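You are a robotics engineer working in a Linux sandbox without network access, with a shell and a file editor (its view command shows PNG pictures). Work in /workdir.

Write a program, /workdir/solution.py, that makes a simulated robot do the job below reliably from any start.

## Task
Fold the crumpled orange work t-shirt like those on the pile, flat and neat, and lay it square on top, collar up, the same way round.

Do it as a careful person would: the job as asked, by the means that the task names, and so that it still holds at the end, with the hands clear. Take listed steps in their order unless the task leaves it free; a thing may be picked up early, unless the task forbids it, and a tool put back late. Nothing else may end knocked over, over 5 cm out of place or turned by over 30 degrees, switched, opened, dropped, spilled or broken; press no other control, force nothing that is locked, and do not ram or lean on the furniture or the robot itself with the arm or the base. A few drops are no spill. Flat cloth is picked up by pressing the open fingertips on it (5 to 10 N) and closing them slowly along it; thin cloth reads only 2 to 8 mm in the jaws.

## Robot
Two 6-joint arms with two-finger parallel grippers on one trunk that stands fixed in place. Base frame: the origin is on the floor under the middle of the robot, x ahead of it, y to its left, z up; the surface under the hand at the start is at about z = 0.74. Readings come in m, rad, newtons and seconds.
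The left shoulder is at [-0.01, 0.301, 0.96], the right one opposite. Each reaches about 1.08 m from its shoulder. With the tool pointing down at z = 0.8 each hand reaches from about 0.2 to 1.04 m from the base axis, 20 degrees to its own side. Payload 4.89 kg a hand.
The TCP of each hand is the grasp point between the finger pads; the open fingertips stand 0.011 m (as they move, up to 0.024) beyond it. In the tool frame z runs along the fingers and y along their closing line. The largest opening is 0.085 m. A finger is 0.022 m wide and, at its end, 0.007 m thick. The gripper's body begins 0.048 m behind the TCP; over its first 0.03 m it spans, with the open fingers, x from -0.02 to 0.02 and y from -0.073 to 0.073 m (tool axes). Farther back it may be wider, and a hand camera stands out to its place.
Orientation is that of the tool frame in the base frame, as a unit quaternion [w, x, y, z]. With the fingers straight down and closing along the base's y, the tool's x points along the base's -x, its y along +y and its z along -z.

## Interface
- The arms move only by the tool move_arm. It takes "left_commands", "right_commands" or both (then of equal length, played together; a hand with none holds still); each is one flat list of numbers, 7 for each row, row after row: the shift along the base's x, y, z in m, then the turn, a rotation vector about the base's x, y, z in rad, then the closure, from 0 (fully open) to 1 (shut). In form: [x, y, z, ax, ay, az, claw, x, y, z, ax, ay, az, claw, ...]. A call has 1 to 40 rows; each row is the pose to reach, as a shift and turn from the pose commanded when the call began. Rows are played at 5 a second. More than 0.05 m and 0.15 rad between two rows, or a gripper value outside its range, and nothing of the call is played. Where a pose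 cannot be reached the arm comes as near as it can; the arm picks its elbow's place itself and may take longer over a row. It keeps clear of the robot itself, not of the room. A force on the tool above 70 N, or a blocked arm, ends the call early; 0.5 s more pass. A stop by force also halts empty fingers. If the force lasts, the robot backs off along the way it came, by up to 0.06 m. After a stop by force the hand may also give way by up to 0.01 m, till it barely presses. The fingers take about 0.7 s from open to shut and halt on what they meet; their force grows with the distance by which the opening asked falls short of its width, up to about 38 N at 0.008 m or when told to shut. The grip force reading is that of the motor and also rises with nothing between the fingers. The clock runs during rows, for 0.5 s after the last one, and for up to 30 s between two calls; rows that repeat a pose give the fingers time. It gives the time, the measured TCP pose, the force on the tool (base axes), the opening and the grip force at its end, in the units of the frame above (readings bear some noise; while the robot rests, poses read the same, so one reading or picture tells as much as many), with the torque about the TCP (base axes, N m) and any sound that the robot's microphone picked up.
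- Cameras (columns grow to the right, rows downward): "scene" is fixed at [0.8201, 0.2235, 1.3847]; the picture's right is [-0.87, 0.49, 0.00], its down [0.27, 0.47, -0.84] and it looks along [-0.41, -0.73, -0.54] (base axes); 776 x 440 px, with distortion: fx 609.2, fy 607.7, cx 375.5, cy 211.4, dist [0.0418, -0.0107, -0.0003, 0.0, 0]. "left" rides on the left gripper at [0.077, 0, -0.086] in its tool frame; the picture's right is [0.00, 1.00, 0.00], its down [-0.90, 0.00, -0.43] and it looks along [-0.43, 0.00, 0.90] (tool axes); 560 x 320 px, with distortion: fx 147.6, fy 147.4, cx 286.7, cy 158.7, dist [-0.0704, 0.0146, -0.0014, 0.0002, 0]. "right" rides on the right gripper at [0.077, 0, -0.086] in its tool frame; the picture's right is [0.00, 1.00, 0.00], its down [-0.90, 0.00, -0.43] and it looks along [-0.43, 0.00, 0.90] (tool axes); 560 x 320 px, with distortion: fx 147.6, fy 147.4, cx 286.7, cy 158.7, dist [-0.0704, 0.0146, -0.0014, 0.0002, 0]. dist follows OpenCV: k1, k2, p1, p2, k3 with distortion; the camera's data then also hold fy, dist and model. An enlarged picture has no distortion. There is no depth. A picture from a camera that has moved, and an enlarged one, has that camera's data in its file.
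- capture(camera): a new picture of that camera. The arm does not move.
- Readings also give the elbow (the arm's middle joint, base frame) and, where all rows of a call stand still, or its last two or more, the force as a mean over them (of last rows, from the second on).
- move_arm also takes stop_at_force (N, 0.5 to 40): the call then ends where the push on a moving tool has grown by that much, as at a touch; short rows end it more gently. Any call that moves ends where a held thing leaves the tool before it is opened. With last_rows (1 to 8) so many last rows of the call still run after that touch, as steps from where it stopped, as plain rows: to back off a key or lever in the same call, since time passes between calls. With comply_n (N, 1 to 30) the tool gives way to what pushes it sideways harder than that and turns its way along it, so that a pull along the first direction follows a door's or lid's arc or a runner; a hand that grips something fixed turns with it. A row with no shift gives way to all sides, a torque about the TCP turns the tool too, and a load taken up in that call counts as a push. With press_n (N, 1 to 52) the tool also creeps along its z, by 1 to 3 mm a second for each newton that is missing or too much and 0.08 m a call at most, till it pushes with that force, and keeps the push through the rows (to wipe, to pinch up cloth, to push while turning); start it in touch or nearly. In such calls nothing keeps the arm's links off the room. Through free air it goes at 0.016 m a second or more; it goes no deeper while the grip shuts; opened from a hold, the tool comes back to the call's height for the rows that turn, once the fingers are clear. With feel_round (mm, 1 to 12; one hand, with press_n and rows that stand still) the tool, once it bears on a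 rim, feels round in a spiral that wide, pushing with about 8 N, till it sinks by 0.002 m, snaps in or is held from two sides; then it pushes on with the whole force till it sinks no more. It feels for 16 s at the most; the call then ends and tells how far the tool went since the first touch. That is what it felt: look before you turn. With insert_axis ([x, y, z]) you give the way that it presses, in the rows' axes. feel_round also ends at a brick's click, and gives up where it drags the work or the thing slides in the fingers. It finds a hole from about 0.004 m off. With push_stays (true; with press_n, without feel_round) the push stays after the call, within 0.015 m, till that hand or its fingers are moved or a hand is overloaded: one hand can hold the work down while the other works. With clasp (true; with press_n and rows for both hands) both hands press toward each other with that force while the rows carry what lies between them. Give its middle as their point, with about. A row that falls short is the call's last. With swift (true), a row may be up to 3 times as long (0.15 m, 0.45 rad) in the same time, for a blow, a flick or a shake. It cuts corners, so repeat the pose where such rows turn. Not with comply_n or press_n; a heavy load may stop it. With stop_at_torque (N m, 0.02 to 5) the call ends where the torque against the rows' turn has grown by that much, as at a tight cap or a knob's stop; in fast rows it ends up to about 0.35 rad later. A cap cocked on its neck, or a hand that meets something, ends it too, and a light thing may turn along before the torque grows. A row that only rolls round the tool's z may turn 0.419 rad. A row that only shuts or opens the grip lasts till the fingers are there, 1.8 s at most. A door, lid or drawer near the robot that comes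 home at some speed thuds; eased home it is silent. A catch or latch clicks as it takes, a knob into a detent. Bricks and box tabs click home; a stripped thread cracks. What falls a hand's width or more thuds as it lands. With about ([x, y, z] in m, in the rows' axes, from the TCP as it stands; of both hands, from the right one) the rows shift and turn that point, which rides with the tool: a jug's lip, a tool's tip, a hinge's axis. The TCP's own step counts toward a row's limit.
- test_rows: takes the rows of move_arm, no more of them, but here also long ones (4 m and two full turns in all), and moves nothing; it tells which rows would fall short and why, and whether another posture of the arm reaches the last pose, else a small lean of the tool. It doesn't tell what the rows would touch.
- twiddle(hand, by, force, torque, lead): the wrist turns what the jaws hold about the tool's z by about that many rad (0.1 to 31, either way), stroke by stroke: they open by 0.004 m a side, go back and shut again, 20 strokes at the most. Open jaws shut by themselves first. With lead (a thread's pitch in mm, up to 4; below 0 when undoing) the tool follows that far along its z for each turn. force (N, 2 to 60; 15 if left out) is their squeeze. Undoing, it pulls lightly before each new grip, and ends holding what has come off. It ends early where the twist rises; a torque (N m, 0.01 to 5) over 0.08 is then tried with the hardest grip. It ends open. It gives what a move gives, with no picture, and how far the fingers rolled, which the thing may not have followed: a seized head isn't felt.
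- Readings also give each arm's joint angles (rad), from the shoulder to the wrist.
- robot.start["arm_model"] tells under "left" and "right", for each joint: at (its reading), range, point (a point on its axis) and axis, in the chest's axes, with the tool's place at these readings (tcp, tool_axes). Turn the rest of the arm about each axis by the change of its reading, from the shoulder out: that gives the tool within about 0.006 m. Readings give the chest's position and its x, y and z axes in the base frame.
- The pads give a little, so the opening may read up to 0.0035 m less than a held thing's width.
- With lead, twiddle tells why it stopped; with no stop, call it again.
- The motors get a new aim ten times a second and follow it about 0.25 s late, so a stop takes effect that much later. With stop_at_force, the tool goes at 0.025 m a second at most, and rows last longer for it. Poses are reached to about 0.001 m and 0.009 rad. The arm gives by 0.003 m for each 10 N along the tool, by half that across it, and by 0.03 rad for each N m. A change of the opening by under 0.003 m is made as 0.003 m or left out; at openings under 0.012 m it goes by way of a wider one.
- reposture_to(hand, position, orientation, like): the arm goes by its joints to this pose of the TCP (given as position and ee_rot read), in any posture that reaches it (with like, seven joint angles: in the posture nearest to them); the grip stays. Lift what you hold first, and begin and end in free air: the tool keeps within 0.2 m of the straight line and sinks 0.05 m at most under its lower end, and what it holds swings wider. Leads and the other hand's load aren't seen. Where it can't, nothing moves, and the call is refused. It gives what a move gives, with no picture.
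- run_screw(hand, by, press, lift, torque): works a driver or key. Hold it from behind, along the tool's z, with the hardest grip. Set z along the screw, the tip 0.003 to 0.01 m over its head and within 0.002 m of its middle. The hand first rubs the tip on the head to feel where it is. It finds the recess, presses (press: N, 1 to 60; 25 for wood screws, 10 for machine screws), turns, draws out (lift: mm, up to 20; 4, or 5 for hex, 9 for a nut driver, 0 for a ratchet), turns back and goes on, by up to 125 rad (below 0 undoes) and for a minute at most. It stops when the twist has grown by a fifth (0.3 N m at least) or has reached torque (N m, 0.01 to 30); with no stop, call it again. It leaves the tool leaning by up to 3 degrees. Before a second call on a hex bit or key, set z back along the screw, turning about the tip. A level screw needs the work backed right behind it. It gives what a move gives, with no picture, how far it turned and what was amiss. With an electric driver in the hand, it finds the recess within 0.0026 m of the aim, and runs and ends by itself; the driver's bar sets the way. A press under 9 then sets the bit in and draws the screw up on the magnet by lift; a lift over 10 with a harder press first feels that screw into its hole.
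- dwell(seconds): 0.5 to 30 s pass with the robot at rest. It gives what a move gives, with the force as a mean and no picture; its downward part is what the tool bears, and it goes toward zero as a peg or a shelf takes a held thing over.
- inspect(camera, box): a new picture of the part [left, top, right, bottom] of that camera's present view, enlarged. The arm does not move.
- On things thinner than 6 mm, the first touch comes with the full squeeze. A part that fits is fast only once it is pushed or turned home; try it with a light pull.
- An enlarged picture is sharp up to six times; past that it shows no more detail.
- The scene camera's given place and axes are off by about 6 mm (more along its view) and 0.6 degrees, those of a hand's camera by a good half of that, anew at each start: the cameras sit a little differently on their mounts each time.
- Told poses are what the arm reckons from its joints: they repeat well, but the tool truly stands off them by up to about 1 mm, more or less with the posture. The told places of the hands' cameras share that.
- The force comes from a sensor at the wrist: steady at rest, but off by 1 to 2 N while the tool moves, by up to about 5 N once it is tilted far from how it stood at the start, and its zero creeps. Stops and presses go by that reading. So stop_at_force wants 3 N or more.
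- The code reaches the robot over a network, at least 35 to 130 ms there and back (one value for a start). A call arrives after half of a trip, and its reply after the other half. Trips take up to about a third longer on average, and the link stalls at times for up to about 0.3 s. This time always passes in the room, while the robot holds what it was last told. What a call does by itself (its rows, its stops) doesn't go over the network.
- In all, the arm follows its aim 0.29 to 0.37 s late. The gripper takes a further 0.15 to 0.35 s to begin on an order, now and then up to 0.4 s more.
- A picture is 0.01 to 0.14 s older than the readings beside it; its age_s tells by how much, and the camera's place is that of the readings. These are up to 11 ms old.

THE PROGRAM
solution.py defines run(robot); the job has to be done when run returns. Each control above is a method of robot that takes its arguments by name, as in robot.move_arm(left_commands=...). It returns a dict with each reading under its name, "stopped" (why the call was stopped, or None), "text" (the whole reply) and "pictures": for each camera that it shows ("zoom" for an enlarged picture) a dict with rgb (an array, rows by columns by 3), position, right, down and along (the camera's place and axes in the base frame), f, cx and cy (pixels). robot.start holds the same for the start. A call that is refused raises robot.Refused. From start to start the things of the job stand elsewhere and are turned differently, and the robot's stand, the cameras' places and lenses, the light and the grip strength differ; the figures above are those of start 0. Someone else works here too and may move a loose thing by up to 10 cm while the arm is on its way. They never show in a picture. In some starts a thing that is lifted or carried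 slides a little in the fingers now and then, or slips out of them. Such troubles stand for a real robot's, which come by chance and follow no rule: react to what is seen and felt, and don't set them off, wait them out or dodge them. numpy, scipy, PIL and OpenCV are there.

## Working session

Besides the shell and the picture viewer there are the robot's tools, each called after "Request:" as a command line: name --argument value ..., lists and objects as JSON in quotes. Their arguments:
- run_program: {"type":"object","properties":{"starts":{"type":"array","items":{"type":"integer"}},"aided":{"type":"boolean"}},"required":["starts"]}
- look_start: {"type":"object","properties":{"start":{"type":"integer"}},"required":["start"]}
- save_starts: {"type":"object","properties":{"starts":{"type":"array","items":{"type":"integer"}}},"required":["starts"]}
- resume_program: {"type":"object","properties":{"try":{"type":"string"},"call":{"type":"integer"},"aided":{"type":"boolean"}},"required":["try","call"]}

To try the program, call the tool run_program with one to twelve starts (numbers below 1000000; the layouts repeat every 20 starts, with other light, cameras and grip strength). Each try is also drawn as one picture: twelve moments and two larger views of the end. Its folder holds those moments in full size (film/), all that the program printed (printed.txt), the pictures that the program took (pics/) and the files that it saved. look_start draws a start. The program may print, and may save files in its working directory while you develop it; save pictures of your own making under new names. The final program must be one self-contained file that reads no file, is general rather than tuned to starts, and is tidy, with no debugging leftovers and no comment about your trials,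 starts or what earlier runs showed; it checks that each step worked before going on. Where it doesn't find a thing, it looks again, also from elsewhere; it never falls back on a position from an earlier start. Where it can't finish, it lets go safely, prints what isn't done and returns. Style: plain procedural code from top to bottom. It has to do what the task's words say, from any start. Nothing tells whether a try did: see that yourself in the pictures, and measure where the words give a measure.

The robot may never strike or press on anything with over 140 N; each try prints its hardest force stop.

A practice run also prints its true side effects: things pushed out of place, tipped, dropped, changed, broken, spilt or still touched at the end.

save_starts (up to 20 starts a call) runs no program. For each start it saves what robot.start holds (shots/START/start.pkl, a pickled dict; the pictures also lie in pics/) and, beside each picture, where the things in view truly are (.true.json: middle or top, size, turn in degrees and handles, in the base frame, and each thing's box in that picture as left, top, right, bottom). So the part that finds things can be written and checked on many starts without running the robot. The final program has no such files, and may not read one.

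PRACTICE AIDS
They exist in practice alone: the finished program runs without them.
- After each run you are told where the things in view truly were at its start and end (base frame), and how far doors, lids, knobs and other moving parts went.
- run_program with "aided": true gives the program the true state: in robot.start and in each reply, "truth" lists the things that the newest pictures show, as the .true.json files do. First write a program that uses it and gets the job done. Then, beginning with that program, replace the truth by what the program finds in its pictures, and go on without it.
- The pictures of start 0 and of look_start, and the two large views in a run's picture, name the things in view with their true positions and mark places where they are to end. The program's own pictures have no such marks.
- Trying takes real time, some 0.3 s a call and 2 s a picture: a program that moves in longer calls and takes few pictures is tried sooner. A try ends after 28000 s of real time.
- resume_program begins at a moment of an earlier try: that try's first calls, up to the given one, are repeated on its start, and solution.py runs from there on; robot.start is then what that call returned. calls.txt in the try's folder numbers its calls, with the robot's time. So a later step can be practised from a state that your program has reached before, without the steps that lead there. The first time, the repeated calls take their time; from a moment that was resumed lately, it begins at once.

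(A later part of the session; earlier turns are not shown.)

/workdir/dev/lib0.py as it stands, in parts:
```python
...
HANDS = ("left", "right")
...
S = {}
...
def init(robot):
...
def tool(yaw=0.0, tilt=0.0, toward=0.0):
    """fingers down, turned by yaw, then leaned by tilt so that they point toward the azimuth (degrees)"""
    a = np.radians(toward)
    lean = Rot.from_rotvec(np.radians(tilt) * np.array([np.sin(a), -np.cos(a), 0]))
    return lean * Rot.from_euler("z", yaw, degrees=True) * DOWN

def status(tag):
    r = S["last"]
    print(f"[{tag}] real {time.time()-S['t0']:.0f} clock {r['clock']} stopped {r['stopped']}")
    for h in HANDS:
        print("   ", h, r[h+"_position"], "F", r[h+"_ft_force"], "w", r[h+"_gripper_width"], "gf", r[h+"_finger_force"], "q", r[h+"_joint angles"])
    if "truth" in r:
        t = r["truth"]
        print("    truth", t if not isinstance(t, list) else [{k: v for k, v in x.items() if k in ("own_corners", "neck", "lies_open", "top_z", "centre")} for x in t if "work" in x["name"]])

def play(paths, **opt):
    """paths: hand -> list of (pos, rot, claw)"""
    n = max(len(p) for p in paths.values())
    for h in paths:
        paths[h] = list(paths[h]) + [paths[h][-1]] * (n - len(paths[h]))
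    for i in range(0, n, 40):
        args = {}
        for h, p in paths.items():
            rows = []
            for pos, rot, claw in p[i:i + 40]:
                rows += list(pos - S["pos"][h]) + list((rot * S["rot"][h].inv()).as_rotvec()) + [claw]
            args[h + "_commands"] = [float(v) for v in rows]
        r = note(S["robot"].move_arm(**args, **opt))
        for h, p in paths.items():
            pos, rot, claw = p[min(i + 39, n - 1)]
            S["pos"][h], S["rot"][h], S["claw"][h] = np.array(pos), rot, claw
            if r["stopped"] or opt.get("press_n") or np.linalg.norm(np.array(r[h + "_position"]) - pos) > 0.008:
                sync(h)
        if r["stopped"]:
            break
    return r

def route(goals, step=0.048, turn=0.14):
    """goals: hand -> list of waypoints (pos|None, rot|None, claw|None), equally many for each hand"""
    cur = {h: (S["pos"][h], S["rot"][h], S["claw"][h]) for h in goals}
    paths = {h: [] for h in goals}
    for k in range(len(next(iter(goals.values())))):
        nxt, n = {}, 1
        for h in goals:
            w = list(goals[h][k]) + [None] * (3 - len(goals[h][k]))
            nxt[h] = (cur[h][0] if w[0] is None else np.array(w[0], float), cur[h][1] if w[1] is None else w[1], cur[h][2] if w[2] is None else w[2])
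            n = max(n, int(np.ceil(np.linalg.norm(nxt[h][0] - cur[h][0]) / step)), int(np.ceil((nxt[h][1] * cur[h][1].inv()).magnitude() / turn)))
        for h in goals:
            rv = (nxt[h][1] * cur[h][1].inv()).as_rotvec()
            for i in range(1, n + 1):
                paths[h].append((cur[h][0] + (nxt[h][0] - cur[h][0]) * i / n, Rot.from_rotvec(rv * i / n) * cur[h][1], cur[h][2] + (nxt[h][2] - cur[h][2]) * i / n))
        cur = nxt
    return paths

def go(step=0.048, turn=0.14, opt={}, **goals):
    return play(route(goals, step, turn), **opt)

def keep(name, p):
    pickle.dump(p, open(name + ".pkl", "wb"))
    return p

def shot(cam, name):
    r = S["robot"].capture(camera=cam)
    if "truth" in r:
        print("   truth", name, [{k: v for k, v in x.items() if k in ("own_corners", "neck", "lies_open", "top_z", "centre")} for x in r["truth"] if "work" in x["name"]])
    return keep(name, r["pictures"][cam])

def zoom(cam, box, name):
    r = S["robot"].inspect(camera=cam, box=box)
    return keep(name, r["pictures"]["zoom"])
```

View /workdir/runs/003_start2/film.png

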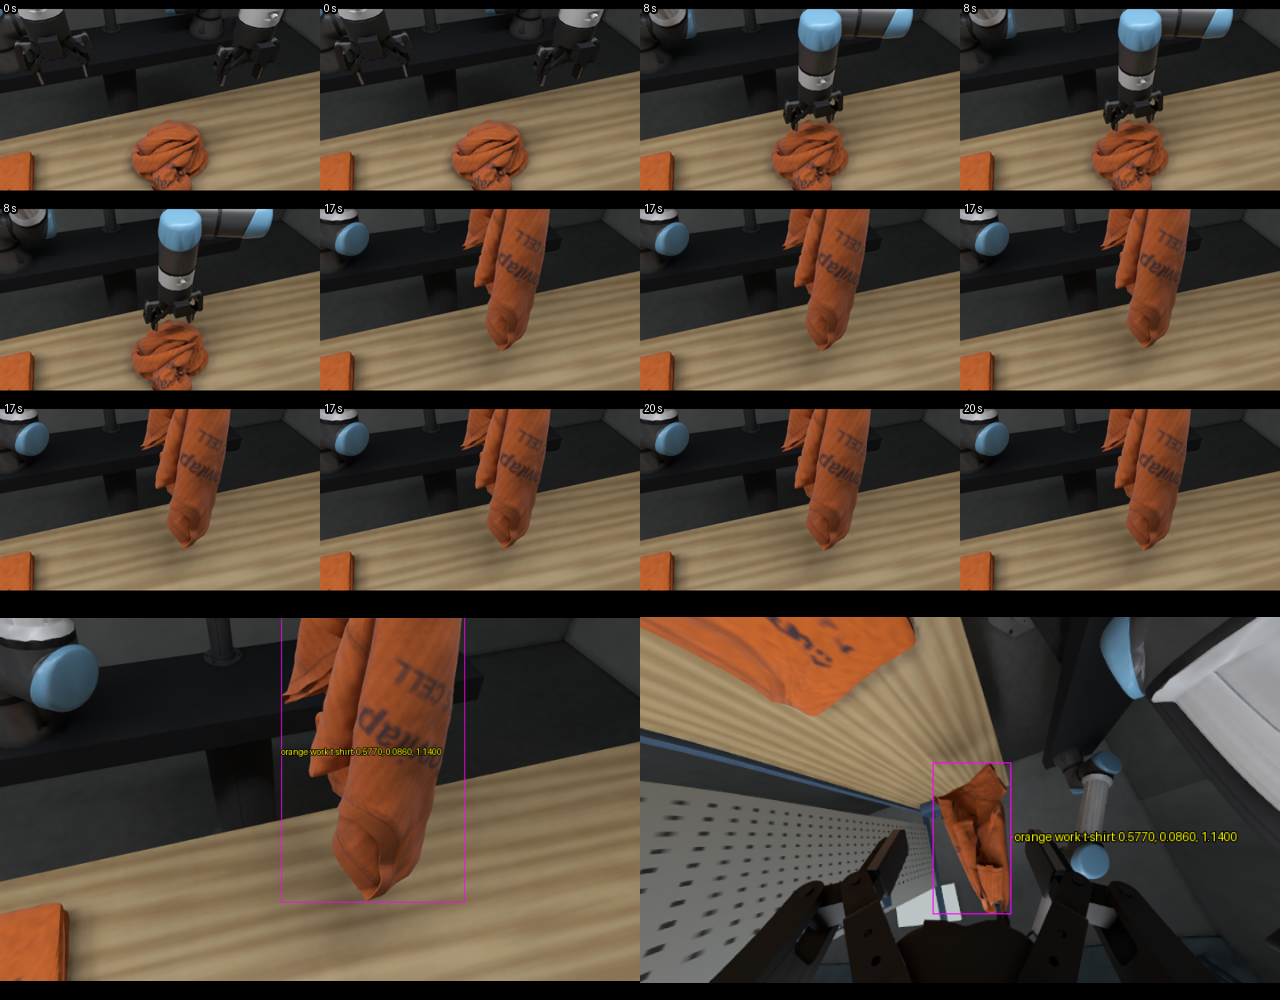

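```bash
cd /workdir; which gcc g++ cc clang tcc rustc go as ld; python3 -c "
import pkgutil; print([m.name for m in pkgutil.iter_modules() if 'site-packages' in str(m.module_finder)])"; grep -A3 -E '^\[(over|in)\]' runs/003_start2/printed.txt | cut -c1-250
cat > dev/vis.py <<'EOF'
import numpy as np, cv2, pickle
def project(p, P):
    d = np.asarray(P, float) - p["position"]
    z = d @ p["along"]; zz = np.where(z > 1e-3, z, 1e-3)
    x = d @ p["right"] / zz; y = d @ p["down"] / zz
    ok = z > 1e-3
    if "dist" in p:
        k1, k2, p1, p2, k3 = p["dist"]
        r2 = x * x + y * y
        ok = ok & (r2 < 6)
        g = 1 + k1 * r2 + k2 * r2 ** 2 + k3 * r2 ** 3
        x, y = x * g + 2 * p1 * x * y + p2 * (r2 + 2 * x * x), y * g + p1 * (r2 + 2 * y * y) + 2 * p2 * x * y
    u = p["f"] * x + p["cx"]; v = p.get("fy", p["f"]) * y + p["cy"]
    return np.where(ok, u, -1e3), np.where(ok, v, -1e3)
def ortho(p, z=0.742, x0=0.1, x1=1.3, y0=-1.3, y1=1.3, res=0.002, grid=True):
    xs = np.arange(x1, x0, -res); ys = np.arange(y1, y0, -res)
    X, Y = np.meshgrid(xs, ys, indexing="ij")
    u, v = project(p, np.stack([X, Y, np.full_like(X, z)], -1))
    im = cv2.remap(np.ascontiguousarray(p["rgb"]), u.astype(np.float32), v.astype(np.float32), cv2.INTER_CUBIC)
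    if grid:
        for x in np.arange(np.ceil(x0*10)/10, x1, 0.1):
            r = int(round((x1 - x) / res)); cv2.line(im, (0, r), (8, r), (0,255,255)); cv2.putText(im, f"{x:.1f}", (10, r+4), 0, 0.35, (0,255,255))
            for y in np.arange(np.ceil(y0*10)/10, y1, 0.1):
                cv2.circle(im, (int(round((y1 - y) / res)), r), 1, (0,255,255), -1)
        for y in np.arange(np.ceil(y0*10)/10, y1, 0.1):
            c = int(round((y1 - y) / res)); cv2.putText(im, f"{y:.1f}", (c-10, 10), 0, 0.35, (0,255,255))
    return im
def load(f): return pickle.load(open(f, "rb"))
def save(f, im): cv2.imwrite(f, np.ascontiguousarray(im[..., ::-1]))
EOF
cd dev; python3 -c "
from vis import *
a=ortho(load('../runs/003_start2/upL.pkl'),y0=-1.0,y1=1.2); b=ortho(load('../runs/003_start2/upR.pkl'),y0=-1.0,y1=1.2)
save('../pics/o1.png',np.vstack([a,b]))
"
```

```text
['OpenGL', 'PIL', 'absl', 'etils', 'fsspec', 'glfw', 'importlib_resources', 'mujoco', 'numpy', 'scipy', 'typing_extensions', 'zipp']
[over] real 8 clock 8.3 stopped None
    left [0.6216, 0.0502, 0.9202] F [-0.3, -0.1, 0.4] w 0.0851 gf 0.1 q [0.382, 0.506, 0.0, 1.51, 2.014, 1.574, 0.386]
    right [0.4999, -0.346, 1.3888] F [0.0, 0.8, -0.2] w 0.0851 gf 0.1 q [-0.11, 0.541, 0.0, 0.047, 0.168, 1.62, -0.098]
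    truth [{'centre': [0.621, 0.05, 0.781], 'top_z': 0.881, 'own_corners': [[0.488, 0.1, 0.742], [0.622, 0.069, 0.741], [0.532, -0.023, 0.743], [0.556, 0.132, 0.741]], 'lies_open': 0.13, 'neck': [0.761, 0.035, 0.749]}]
[in] real 13 clock 9.6 stopped None
    left [0.6217, 0.0502, 0.8204] F [-0.9, -0.1, 1.1] w 0.0851 gf 0.2 q [0.382, 0.63, 0.0, 1.6, 2.227, 1.574, 0.387]
    right [0.4999, -0.346, 1.3888] F [0.0, 0.7, -0.3] w 0.0851 gf 0.0 q [-0.11, 0.541, 0.0, 0.047, 0.168, 1.62, -0.098]
    truth [{'centre': [0.622, 0.05, 0.775], 'top_z': 0.837, 'own_corners': [[0.487, 0.1, 0.742], [0.622, 0.069, 0.741], [0.532, -0.023, 0.743], [0.556, 0.132, 0.741]], 'lies_open': 0.13, 'neck': [0.761, 0.035, 0.749]}]which: no gcc in (/usr/local/sbin:/usr/local/bin:/usr/sbin:/usr/bin:/sbin:/bin)
which: no g++ in (/usr/local/sbin:/usr/local/bin:/usr/sbin:/usr/bin:/sbin:/bin)
which: no cc in (/usr/local/sbin:/usr/local/bin:/usr/sbin:/usr/bin:/sbin:/bin)
which: no clang in (/usr/local/sbin:/usr/local/bin:/usr/sbin:/usr/bin:/sbin:/bin)
which: no tcc in (/usr/local/sbin:/usr/local/bin:/usr/sbin:/usr/bin:/sbin:/bin)
which: no rustc in (/usr/local/sbin:/usr/local/bin:/usr/sbin:/usr/bin:/sbin:/bin)
which: no go in (/usr/local/sbin:/usr/local/bin:/usr/sbin:/usr/bin:/sbin:/bin)
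which: no as in (/usr/local/sbin:/usr/local/bin:/usr/sbin:/usr/bin:/sbin:/bin)
which: no ld in (/usr/local/sbin:/usr/local/bin:/usr/sbin:/usr/bin:/sbin:/bin)
```

View /workdir/pics/o1.png

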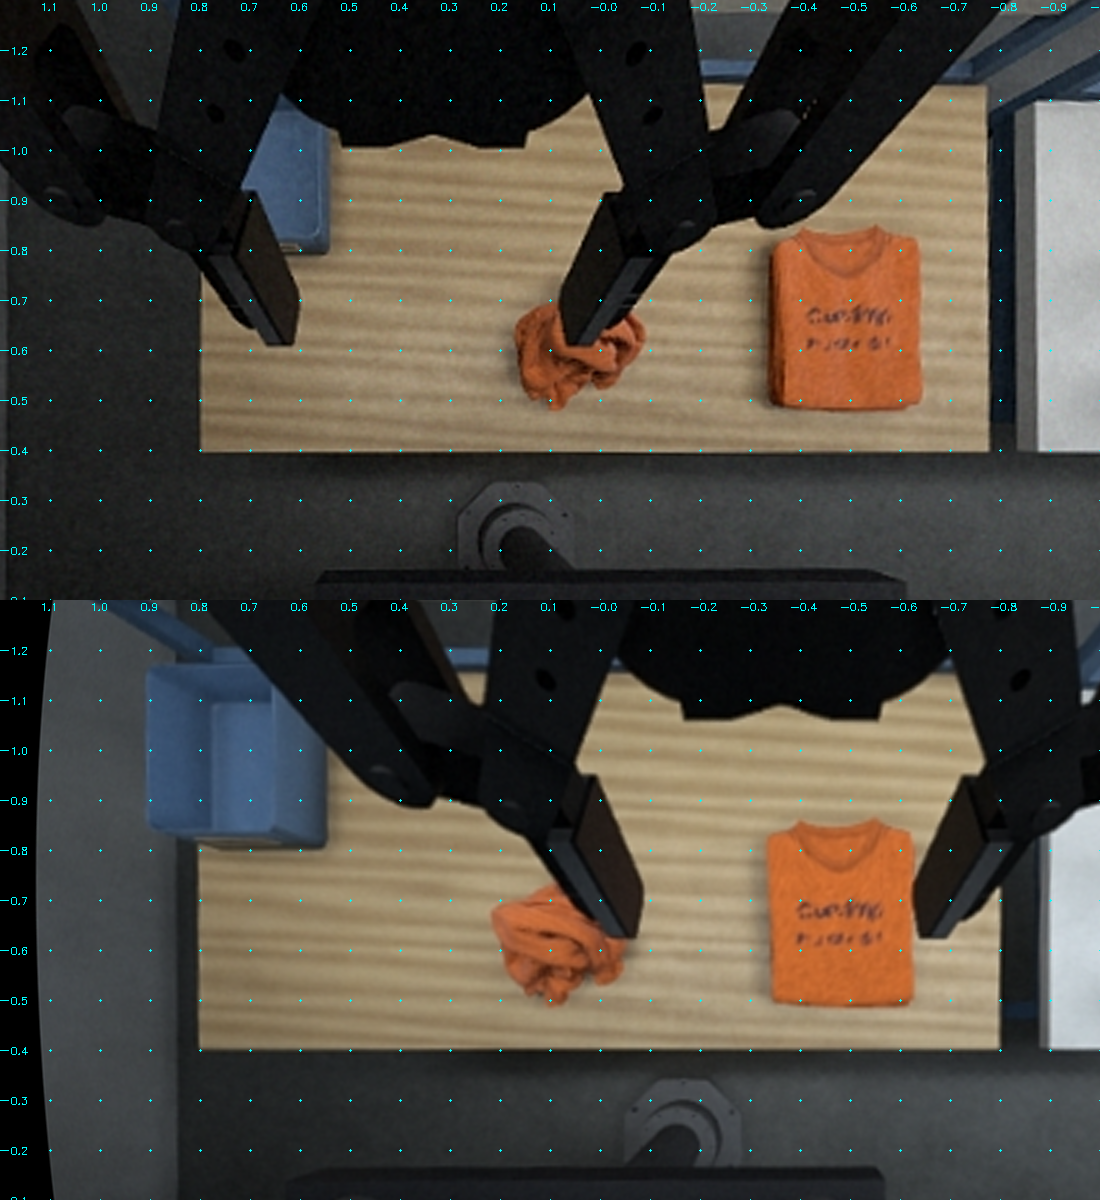

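```bash
cd /workdir && python3 - <<'EOF'
s=open('dev/lib0.py').read()
a=s.index('def status'); b=s.index('def play')
s=s[:a]+'''def shirt(r=None):
    r = r or S["last"]
    t = [x for x in r.get("truth", []) if "work" in x["name"]]
    return t[0] if t else None

def status(tag):
    r = S["last"]
    t = shirt()
    print(f"[{tag}] real {time.time()-S['t0']:.0f} clk {r['clock']} stop {r['stopped']}", *[f"| {h[0]} {r[h+'_position']} F{r[h+'_ft_force']} w{r[h+'_gripper_width']} g{r[h+'_finger_force']}" for h in HANDS])
    for k in r:
        if "reach" in k or "sound" in k: print("     ", k, r[k])
    if t: print("      T", t["own_corners"], "neck", t.get("neck"), t["lies_open"], t["top_z"])

'''+s[b:]
a=s.index('def shot'); b=s.index('def zoom')
s=s[:a]+'''def shot(cam, name):
    r = S["robot"].capture(camera=cam)
    p = r["pictures"][cam]
    p["truth"] = shirt(r)
    S["truth"] = shirt(r) or S.get("truth")
    return keep(name, p)

'''+s[b:]
open('dev/lib0.py','w').write(s)
EOF
cat > dev/e2.py <<'EOF'

def run(robot):
    init(robot)
    if abs(robot.start["left_position"][0] - 0.6193) < 0.002:
        go(left=[([0.55, 0.35, 1.25], tool(0, 70, 0))], right=[([0.67, -0.68, 0.85], tool(), 1.0)])
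        status("up"); shot("left", "fwd")
        r = go(right=[([0.67, -0.68, 0.79],)]); status("near")
        r = go(right=[([0.67, -0.68, 0.74],)], step=0.005, opt=dict(stop_at_force=4)); status("touch"); print(r["text"])
        z = S["pos"]["right"][2]
        go(right=[([0.67, -0.68, z + 0.005],)])
        shot("right", "pileside")
        r = go(right=[([0.67, -0.60, z + 0.005],)], step=0.005, opt=dict(stop_at_force=6)); status("push")
        go(right=[([0.67, -0.68, z + 0.005],), ([0.67, -0.6, 0.95], None, 0), ([0.72, -0.474, 1.05], tool(0, 25, 180))])
        shot("right", "pile"); zoom("right", [140, 0, 420, 160], "pilez")
        for name, P in (("a", [0.5, 0.1, 1.7]), ("b", [0.6, -0.1, 1.65])):
            d = np.array(P) - S["pos"]["left"]
            print(robot.test_rows(left_commands=list(d) + [0, -0.3, 0, 0])["text"])
    else:
        c = np.array(shirt()["centre"])
        go(left=[([c[0], c[1], 0.9], tool()), ([c[0], c[1], 0.83],)], right=[([0.5, -0.45, 1.15], tool())])
        status("in")
        go(left=[(None, None, 1.0)]); status("shut")
        go(left=[([c[0], c[1], 1.0],), ([0.55, -0.1, 1.5], tool(0, 60, -40))]); status("lift")
        shot("scene", "s1")
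        go(left=[([0.55, -0.1, 1.28],), ([0.55, 0.35, 0.95], tool())]); status("lay")
        go(right=[([0.62, -0.1, 1.15], tool(0, 10, 180))])
        shot("right", "r1"); shot("scene", "s2"); status("seen")
        zoom("right", [140, 0, 420, 160], "z1")
EOF
cat dev/lib0.py dev/e2.py > solution.py
```

```text
(no output)
```

Request:
run_program --starts '[2,11,16]' --aided true

```text
start 2: the program ran to its end; ended at 15 s after 12 calls; force stops 0; side effects: none; picture: runs/004_start2/film.png
truly, at the start (base frame, m): orange work t-shirt middle [0.621, 0.05, 0.781], its own corners (two of the hem, then the upper outer ends) [[0.488, 0.1, 0.742], [0.622, 0.069, 0.741], [0.532, -0.023, 0.743], [0.556, 0.132, 0.741]], the middle of its top edge [0.761, 0.035, 0.749], 13% lying open; folded orange t-shirt middle [0.67, -0.474, 0.769], turned -89.0 degrees
truly, at the end (base frame, m): orange work t-shirt middle [0.621, 0.05, 0.781], its own corners (two of the hem, then the upper outer ends) [[0.488, 0.1, 0.742], [0.622, 0.069, 0.741], [0.532, -0.023, 0.743], [0.556, 0.132, 0.741]], the middle of its top edge [0.761, 0.035, 0.749], 13% lying open; folded orange t-shirt middle [0.668, -0.445, 0.769], turned -88.0 degrees; folded orange t-shirt middle [0.675, -0.451, 0.749], turned -91.0 degrees
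0.6808, 0.8496] F[-0.2, 0.4, 0.2] w0.0 g30.7
      T [[0.488, 0.1, 0.742], [0.622, 0.069, 0.741], [0.532, -0.023, 0.743], [0.556, 0.132, 0.741]] neck [0.761, 0.035, 0.749] 0.13 0.881
[near] real 5 clk 4.4 stop None | l [0.5492, 0.3502, 1.2504] F[-0.4, 0.6, 0.8] w0.0851 g0.1 | r [0.6702, -0.6801, 0.7899] F[0.5, 0.0, 0.1] w0.0 g30.5
      T [[0.488, 0.1, 0.742], [0.622, 0.069, 0.741], [0.532, -0.023, 0.743], [0.556, 0.132, 0.741]] neck [0.761, 0.035, 0.749] 0.13 0.881
[touch] real 7 clk 6.6 stop stopped in row 8 (right hand): the force on the tool changed by as much as was asked; the commanded pose now lies on the row's line, as far along as the tool got | l [0.5493, 0.3502, 1.2503] F[-1.0, 0.5, 1.0] w0.0851 g0.1 | r [0.67, -0.6802, 0.7637] F[-0.5, 0.4, 0.8] w0.0 g30.7
      T [[0.488, 0.1, 0.742], [0.622, 0.069, 0.741], [0.532, -0.023, 0.743], [0.556, 0.132, 0.741]] neck [0.761, 0.035, 0.749] 0.13 0.881
clock: 6.6
left_position: [0.5493, 0.3502, 1.2503]
left_ee_rot: [0.573, 0.003, 0.82, 0.001]
left_ft_force: [-1.0, 0.5, 1.0]
left_ft_torque: [-0.03, 0.06, 0.0]
left_gripper_width: 0.0851
left_finger_force: 0.1
left_joint angles: [-0.258, -0.429, 0.0, 2.276, 3.056, 1.328, -0.096]
left_elbow: [-0.1091, 0.3679, 1.346]
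right_position: [0.67, -0.6802, 0.7637]
right_ee_rot: [0.0, -0.002, 1.0, 0.0]
right_ft_force: [-0.5, 0.4, 0.8]
right_ft_torque: [0.01, -0.03, 0.02]
right_gripper_width: 0.0
right_finger_force: 30.7
right_joint angles: [-0.607, 0.702, 0.0, 1.662, 2.363, 1.571, -0.611]
right_elbow: [0.2891, -0.571, 1.2849]
right joints allow a turn about the tool's z of: [3.665, -2.443]
chest position: [0.0001, -0.0, 0.96]
chest axes: [[1.0, 0.0, 0.0], [0.0, 1.0, 0.0], [0.0, 0.0, 1.0]]
stopped in row 8 (right hand): the force on the tool changed by as much as was asked; the commanded pose now lies on the row's line, as far along as the tool got
[push] real 14 clk 11.8 stop stopped in row 17 (right hand): the force on the tool changed by as much as was asked; the commanded pose now lies on the row's line, as far along as the tool got | l [0.5492, 0.3504, 1.2503] F[-1.0, 0.2, 1.9] w0.0851 g0.0 | r [0.67, -0.6086, 0.7684] F[0.2, 0.7, -0.2] w0.0 g30.5
      T [[0.488, 0.1, 0.742], [0.622, 0.069, 0.741], [0.532, -0.023, 0.743], [0.556, 0.132, 0.741]] neck [0.761, 0.035, 0.749] 0.13 0.881
every row is in reach
left hand would fall short: row 1 (row 1: joint 3 at its end (1 is at the shoulder); short by 0.018 m and 0.0 rad; no clear posture reaches the last pose from here)

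start 11: the program crashed; ended at 0 s after 0 calls; force stops 0; side effects: none; picture: runs/004_start11/film.png
truly, at the start (base frame, m): orange work t-shirt middle [0.579, -0.058, 0.781], its own corners (two of the hem, then the upper outer ends) [[0.441, -0.021, 0.742], [0.578, -0.039, 0.741], [0.497, -0.139, 0.743], [0.506, 0.018, 0.741]], the middle of its top edge [0.719, -0.06, 0.749], 13% lying open; folded orange t-shirt middle [0.57, -0.474, 0.769], turned -89.0 degrees; folded orange t-shirt middle [0.576, -0.482, 0.749], turned -91.0 degrees
truly, at the end (base frame, m): orange work t-shirt middle [0.579, -0.058, 0.781], its own corners (two of the hem, then the upper outer ends) [[0.441, -0.021, 0.742], [0.578, -0.039, 0.741], [0.497, -0.139, 0.743], [0.506, 0.018, 0.741]], the middle of its top edge [0.719, -0.06, 0.749], 13% lying open; folded orange t-shirt middle [0.57, -0.474, 0.769], turned -89.0 degrees; folded orange t-shirt middle [0.576, -0.482, 0.749], turned -91.0 degrees
Traceback (most recent call last):
  File "solution.py", line 126, in run
    go(left=[([c[0], c[1], 0.9], tool()), ([c[0], c[1], 0.83],)], right=[([0.5, -0.45, 1.15], tool())])
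    ~~^^^^^^^^^^^^^^^^^^^^^^^^^^^^^^^^^^^^^^^^^^^^^^^^^^^^^^^^^^^^^^^^^^^^^^^^^^^^^^^^^^^^^^^^^^^^^^^^^
  File "solution.py", line 91, in go
    return play(route(goals, step, turn), **opt)
                ~~~~~^^^^^^^^^^^^^^^^^^^
  File "solution.py", line 80, in route
    w = list(goals[h][k]) + [None] * (3 - len(goals[h][k]))
             ~~~~~~~~^^^
IndexError: list index out of range

start 16: the program crashed; ended at 0 s after 0 calls; force stops 0; side effects: none; picture: runs/004_start16/film.png
truly, at the start (base frame, m): orange work t-shirt middle [0.499, -0.054, 0.781], its own corners (two of the hem, then the upper outer ends) [[0.357, -0.068, 0.742], [0.492, -0.037, 0.741], [0.451, -0.159, 0.743], [0.404, -0.009, 0.741]], the middle of its top edge [0.631, -0.006, 0.749], 13% lying open; folded orange t-shirt middle [0.57, -0.474, 0.769], turned -89.0 degrees; folded orange t-shirt middle [0.576, -0.482, 0.749], turned -91.0 degrees
truly, at the end (base frame, m): orange work t-shirt middle [0.499, -0.054, 0.781], its own corners (two of the hem, then the upper outer ends) [[0.357, -0.068, 0.742], [0.492, -0.037, 0.741], [0.451, -0.159, 0.743], [0.404, -0.009, 0.741]], the middle of its top edge [0.631, -0.006, 0.749], 13% lying open; folded orange t-shirt middle [0.57, -0.474, 0.769], turned -89.0 degrees; folded orange t-shirt middle [0.576, -0.482, 0.749], turned -91.0 degrees
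Traceback (most recent call last):
  File "solution.py", line 126, in run
    go(left=[([c[0], c[1], 0.9], tool()), ([c[0], c[1], 0.83],)], right=[([0.5, -0.45, 1.15], tool())])
    ~~^^^^^^^^^^^^^^^^^^^^^^^^^^^^^^^^^^^^^^^^^^^^^^^^^^^^^^^^^^^^^^^^^^^^^^^^^^^^^^^^^^^^^^^^^^^^^^^^^
  File "solution.py", line 91, in go
    return play(route(goals, step, turn), **opt)
                ~~~~~^^^^^^^^^^^^^^^^^^^
  File "solution.py", line 80, in route
    w = list(goals[h][k]) + [None] * (3 - len(goals[h][k]))
             ~~~~~~~~^^^
IndexError: list index out of range
```

```bash
cd /workdir; ls -la --time-style=full-iso runs/*/printed.txt runs/*/film.png
```

```text
-rw-r--r-- 1 agent agent 890392 1970-01-01 00:00:00.000000000 +0000 runs/003_start2/film.png
-rw-r--r-- 1 agent agent   9229 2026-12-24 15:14:20.854634773 +0000 runs/003_start2/printed.txt
-rw-r--r-- 1 agent agent 773499 1970-01-01 00:00:00.000000000 +0000 runs/004_start11/film.png
-rw-r--r-- 1 agent agent    787 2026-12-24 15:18:33.918623408 +0000 runs/004_start11/printed.txt
-rw-r--r-- 1 agent agent 750903 1970-01-01 00:00:00.000000000 +0000 runs/004_start16/film.png
-rw-r--r-- 1 agent agent    787 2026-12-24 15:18:30.018623583 +0000 runs/004_start16/printed.txt
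-rw-r--r-- 1 agent agent 798201 1970-01-01 00:00:00.000000000 +0000 runs/004_start2/film.png
-rw-r--r-- 1 agent agent   2604 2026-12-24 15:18:55.953850302 +0000 runs/004_start2/printed.txt
```

```bash
cd /workdir/dev; python3 -c "
from vis import *
d='../runs/004_start2/'
a=[load(d+n+'.pkl')['rgb'] for n in ('fwd','pileside','pile','pilez')]
a=[cv2.resize(x,(840,480)) for x in a]
save('../pics/o1.png',np.vstack([np.hstack(a[:2]),np.hstack(a[2:])]))
"
```

```text
(no output)
```

View /workdir/pics/o1.png

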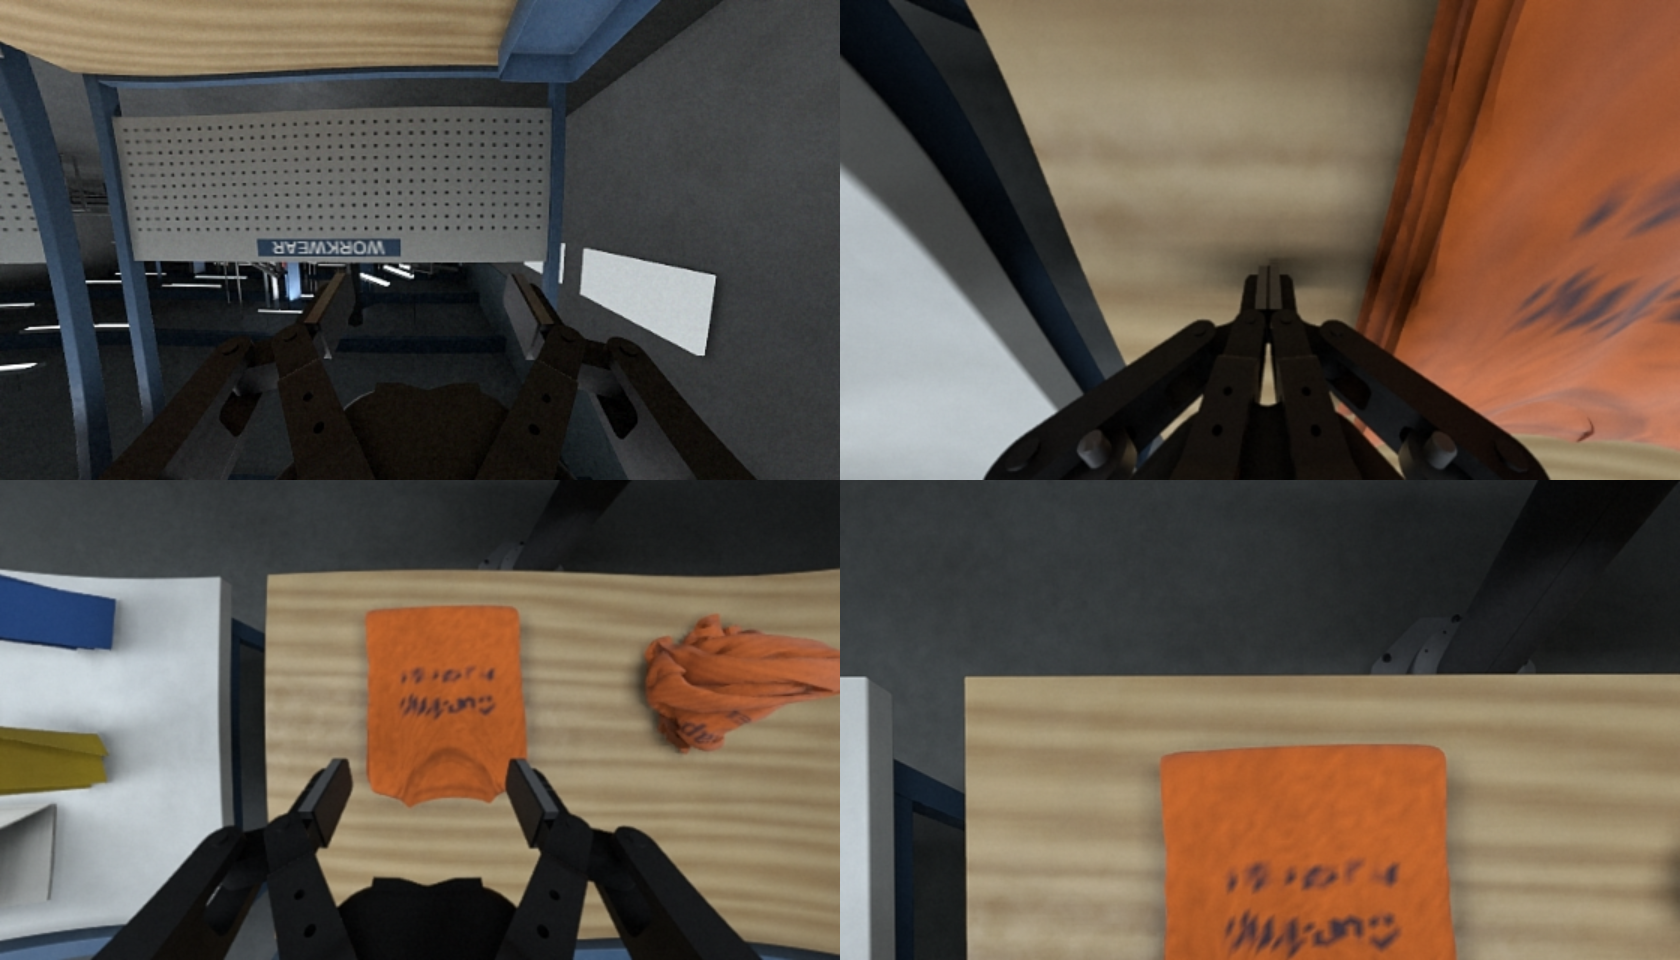

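```bash
cd /workdir && python3 - <<'EOF'
s=open('dev/lib0.py').read()
s=s.replace('''    for k in range(len(next(iter(goals.values())))):''','''    for k in range(max(len(g) for g in goals.values())):''')
s=s.replace('''w = list(goals[h][k]) + [None] * (3 - len(goals[h][k]))''','''w = (list(goals[h][k] if k < len(goals[h]) else []) + [None] * 3)[:3]''')
s+='''
TABLE = 0.74

def tip_reach(claw):
    s = (0.0425 * (1 - claw) - 0.0048) / 0.05715
    return 0.024 - 0.05715 * (1 - np.sqrt(1 - s * s))

def pinch(spots, claw=0.4, force=7, z=TABLE, hover=0.05):
    """spots: hand -> (xy, rot)"""
    def at(h, up):
        xy, rot = spots[h]
        t = rot.apply([0, 0, 1]); ex = rot.apply([1, 0, 0])
        return np.array([xy[0], xy[1], z + up + 0.011 * abs(ex[2])]) - t * tip_reach(claw)
    go(**{h: [(at(h, hover), spots[h][1], claw)] for h in spots})
    go(step=0.025, **{h: [(at(h, 0.005),)] for h in spots})
    status("pre")
    cl = [claw] * 2 + list(np.linspace(claw, 1, 6)[1:]) + [1.0]
    r = play({h: [(S["pos"][h], S["rot"][h], c) for c in cl] for h in spots}, press_n=force)
    status("pinched")
    return r
'''
open('dev/lib0.py','w').write(s)
EOF
cat > dev/e3.py <<'EOF'

def tail(hand):
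    t = shirt()
    pts = np.array(t["own_corners"] + t["corners"])
    d = np.linalg.norm(pts - S["pos"][hand], axis=1)
    p = pts[np.argmax(d)]
    u = (S["pos"][hand] - p)[:2]; u /= np.linalg.norm(u)
    return p[:2] + 0.025 * u

def run(robot):
    init(robot)
    c = np.array(shirt()["centre"])
    pile = [x for x in robot.start["truth"] if "folded" in x["name"]][0]["centre"]
    x0, yc = pile[0] - 0.27, pile[1] + 0.474
    xl = max(0.5, x0 + 0.2)
    go(left=[([c[0], c[1], 0.92], tool()), ([c[0], c[1], 0.835],)], right=[([0.5, -0.45, 1.15], tool())])
    go(left=[(None, None, 0.5), (None, None, 1.0), (None, None, 1.0)]); status("shut")
    go(left=[([c[0], c[1], 1.0],), ([xl, yc, 1.5], tool(0, 45, -30))]); status("lift")
    go(left=[([xl, yc, 1.28],), ([xl, yc + 0.45, 0.9], tool())], right=[(), ([xl + 0.05, yc - 0.1, 1.15], tool())]); status("lay")
    shot("right", "r1"); shot("scene", "s1")
    pinch({"right": (tail("left"), tool(90))})
    go(left=[(S["pos"]["left"] * [1, 1, 0] + [0, 0, 0.83],), (None, None, 0), (None, None, 0), (None, None, 0), ([0.5, 0.55, 1.15],)], right=[(S["pos"]["right"] + [0, 0, 0.03],)])
    go(right=[([xl, yc, 1.1], tool()), ([xl, yc + 0.1, 1.68], tool(0, 75, 45))]); status("lift2")
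    shot("scene", "s2"); shot("left", "l2")
    go(right=[([xl, yc + 0.1, 1.55],), ([xl, yc - 0.4, 1.1], tool(0, 20, 0))], left=[(), ([xl + 0.05, yc + 0.25, 1.15], tool())]); status("lay2")
    shot("left", "l3"); shot("scene", "s3")
    pinch({"left": (tail("right"), tool(-90))})
    go(left=[([xl, yc + 0.3, 1.1], tool()), ([0.7, yc + 0.5, 1.4], tool(0, 45, 0))], right=[([xl, yc - 0.35, 1.1],), ([0.7, yc - 0.3, 1.4], tool(0, 45, 0))]); status("both")
    shot("scene", "s4")
    xe = x0 + 0.05
    go(left=[([0.75, yc + 0.5, 1.2],), ([xe, yc + 0.5, 0.79], tool()), (None, None, 0), (None, None, 0), (None, None, 0), ([xl, 0.3, 1.3], tool(0, 10, 0))],
       right=[([0.75, yc - 0.3, 1.2],), ([xe, yc - 0.3, 0.79], tool()), (None, None, 0), (None, None, 0), (None, None, 0), ([xl, -0.2, 1.3], tool(0, 10, 0))]); status("laid")
    shot("left", "l5"); shot("right", "r5"); shot("scene", "s5")
EOF
cat dev/lib0.py dev/e3.py > solution.py
```

```text
(no output)
```

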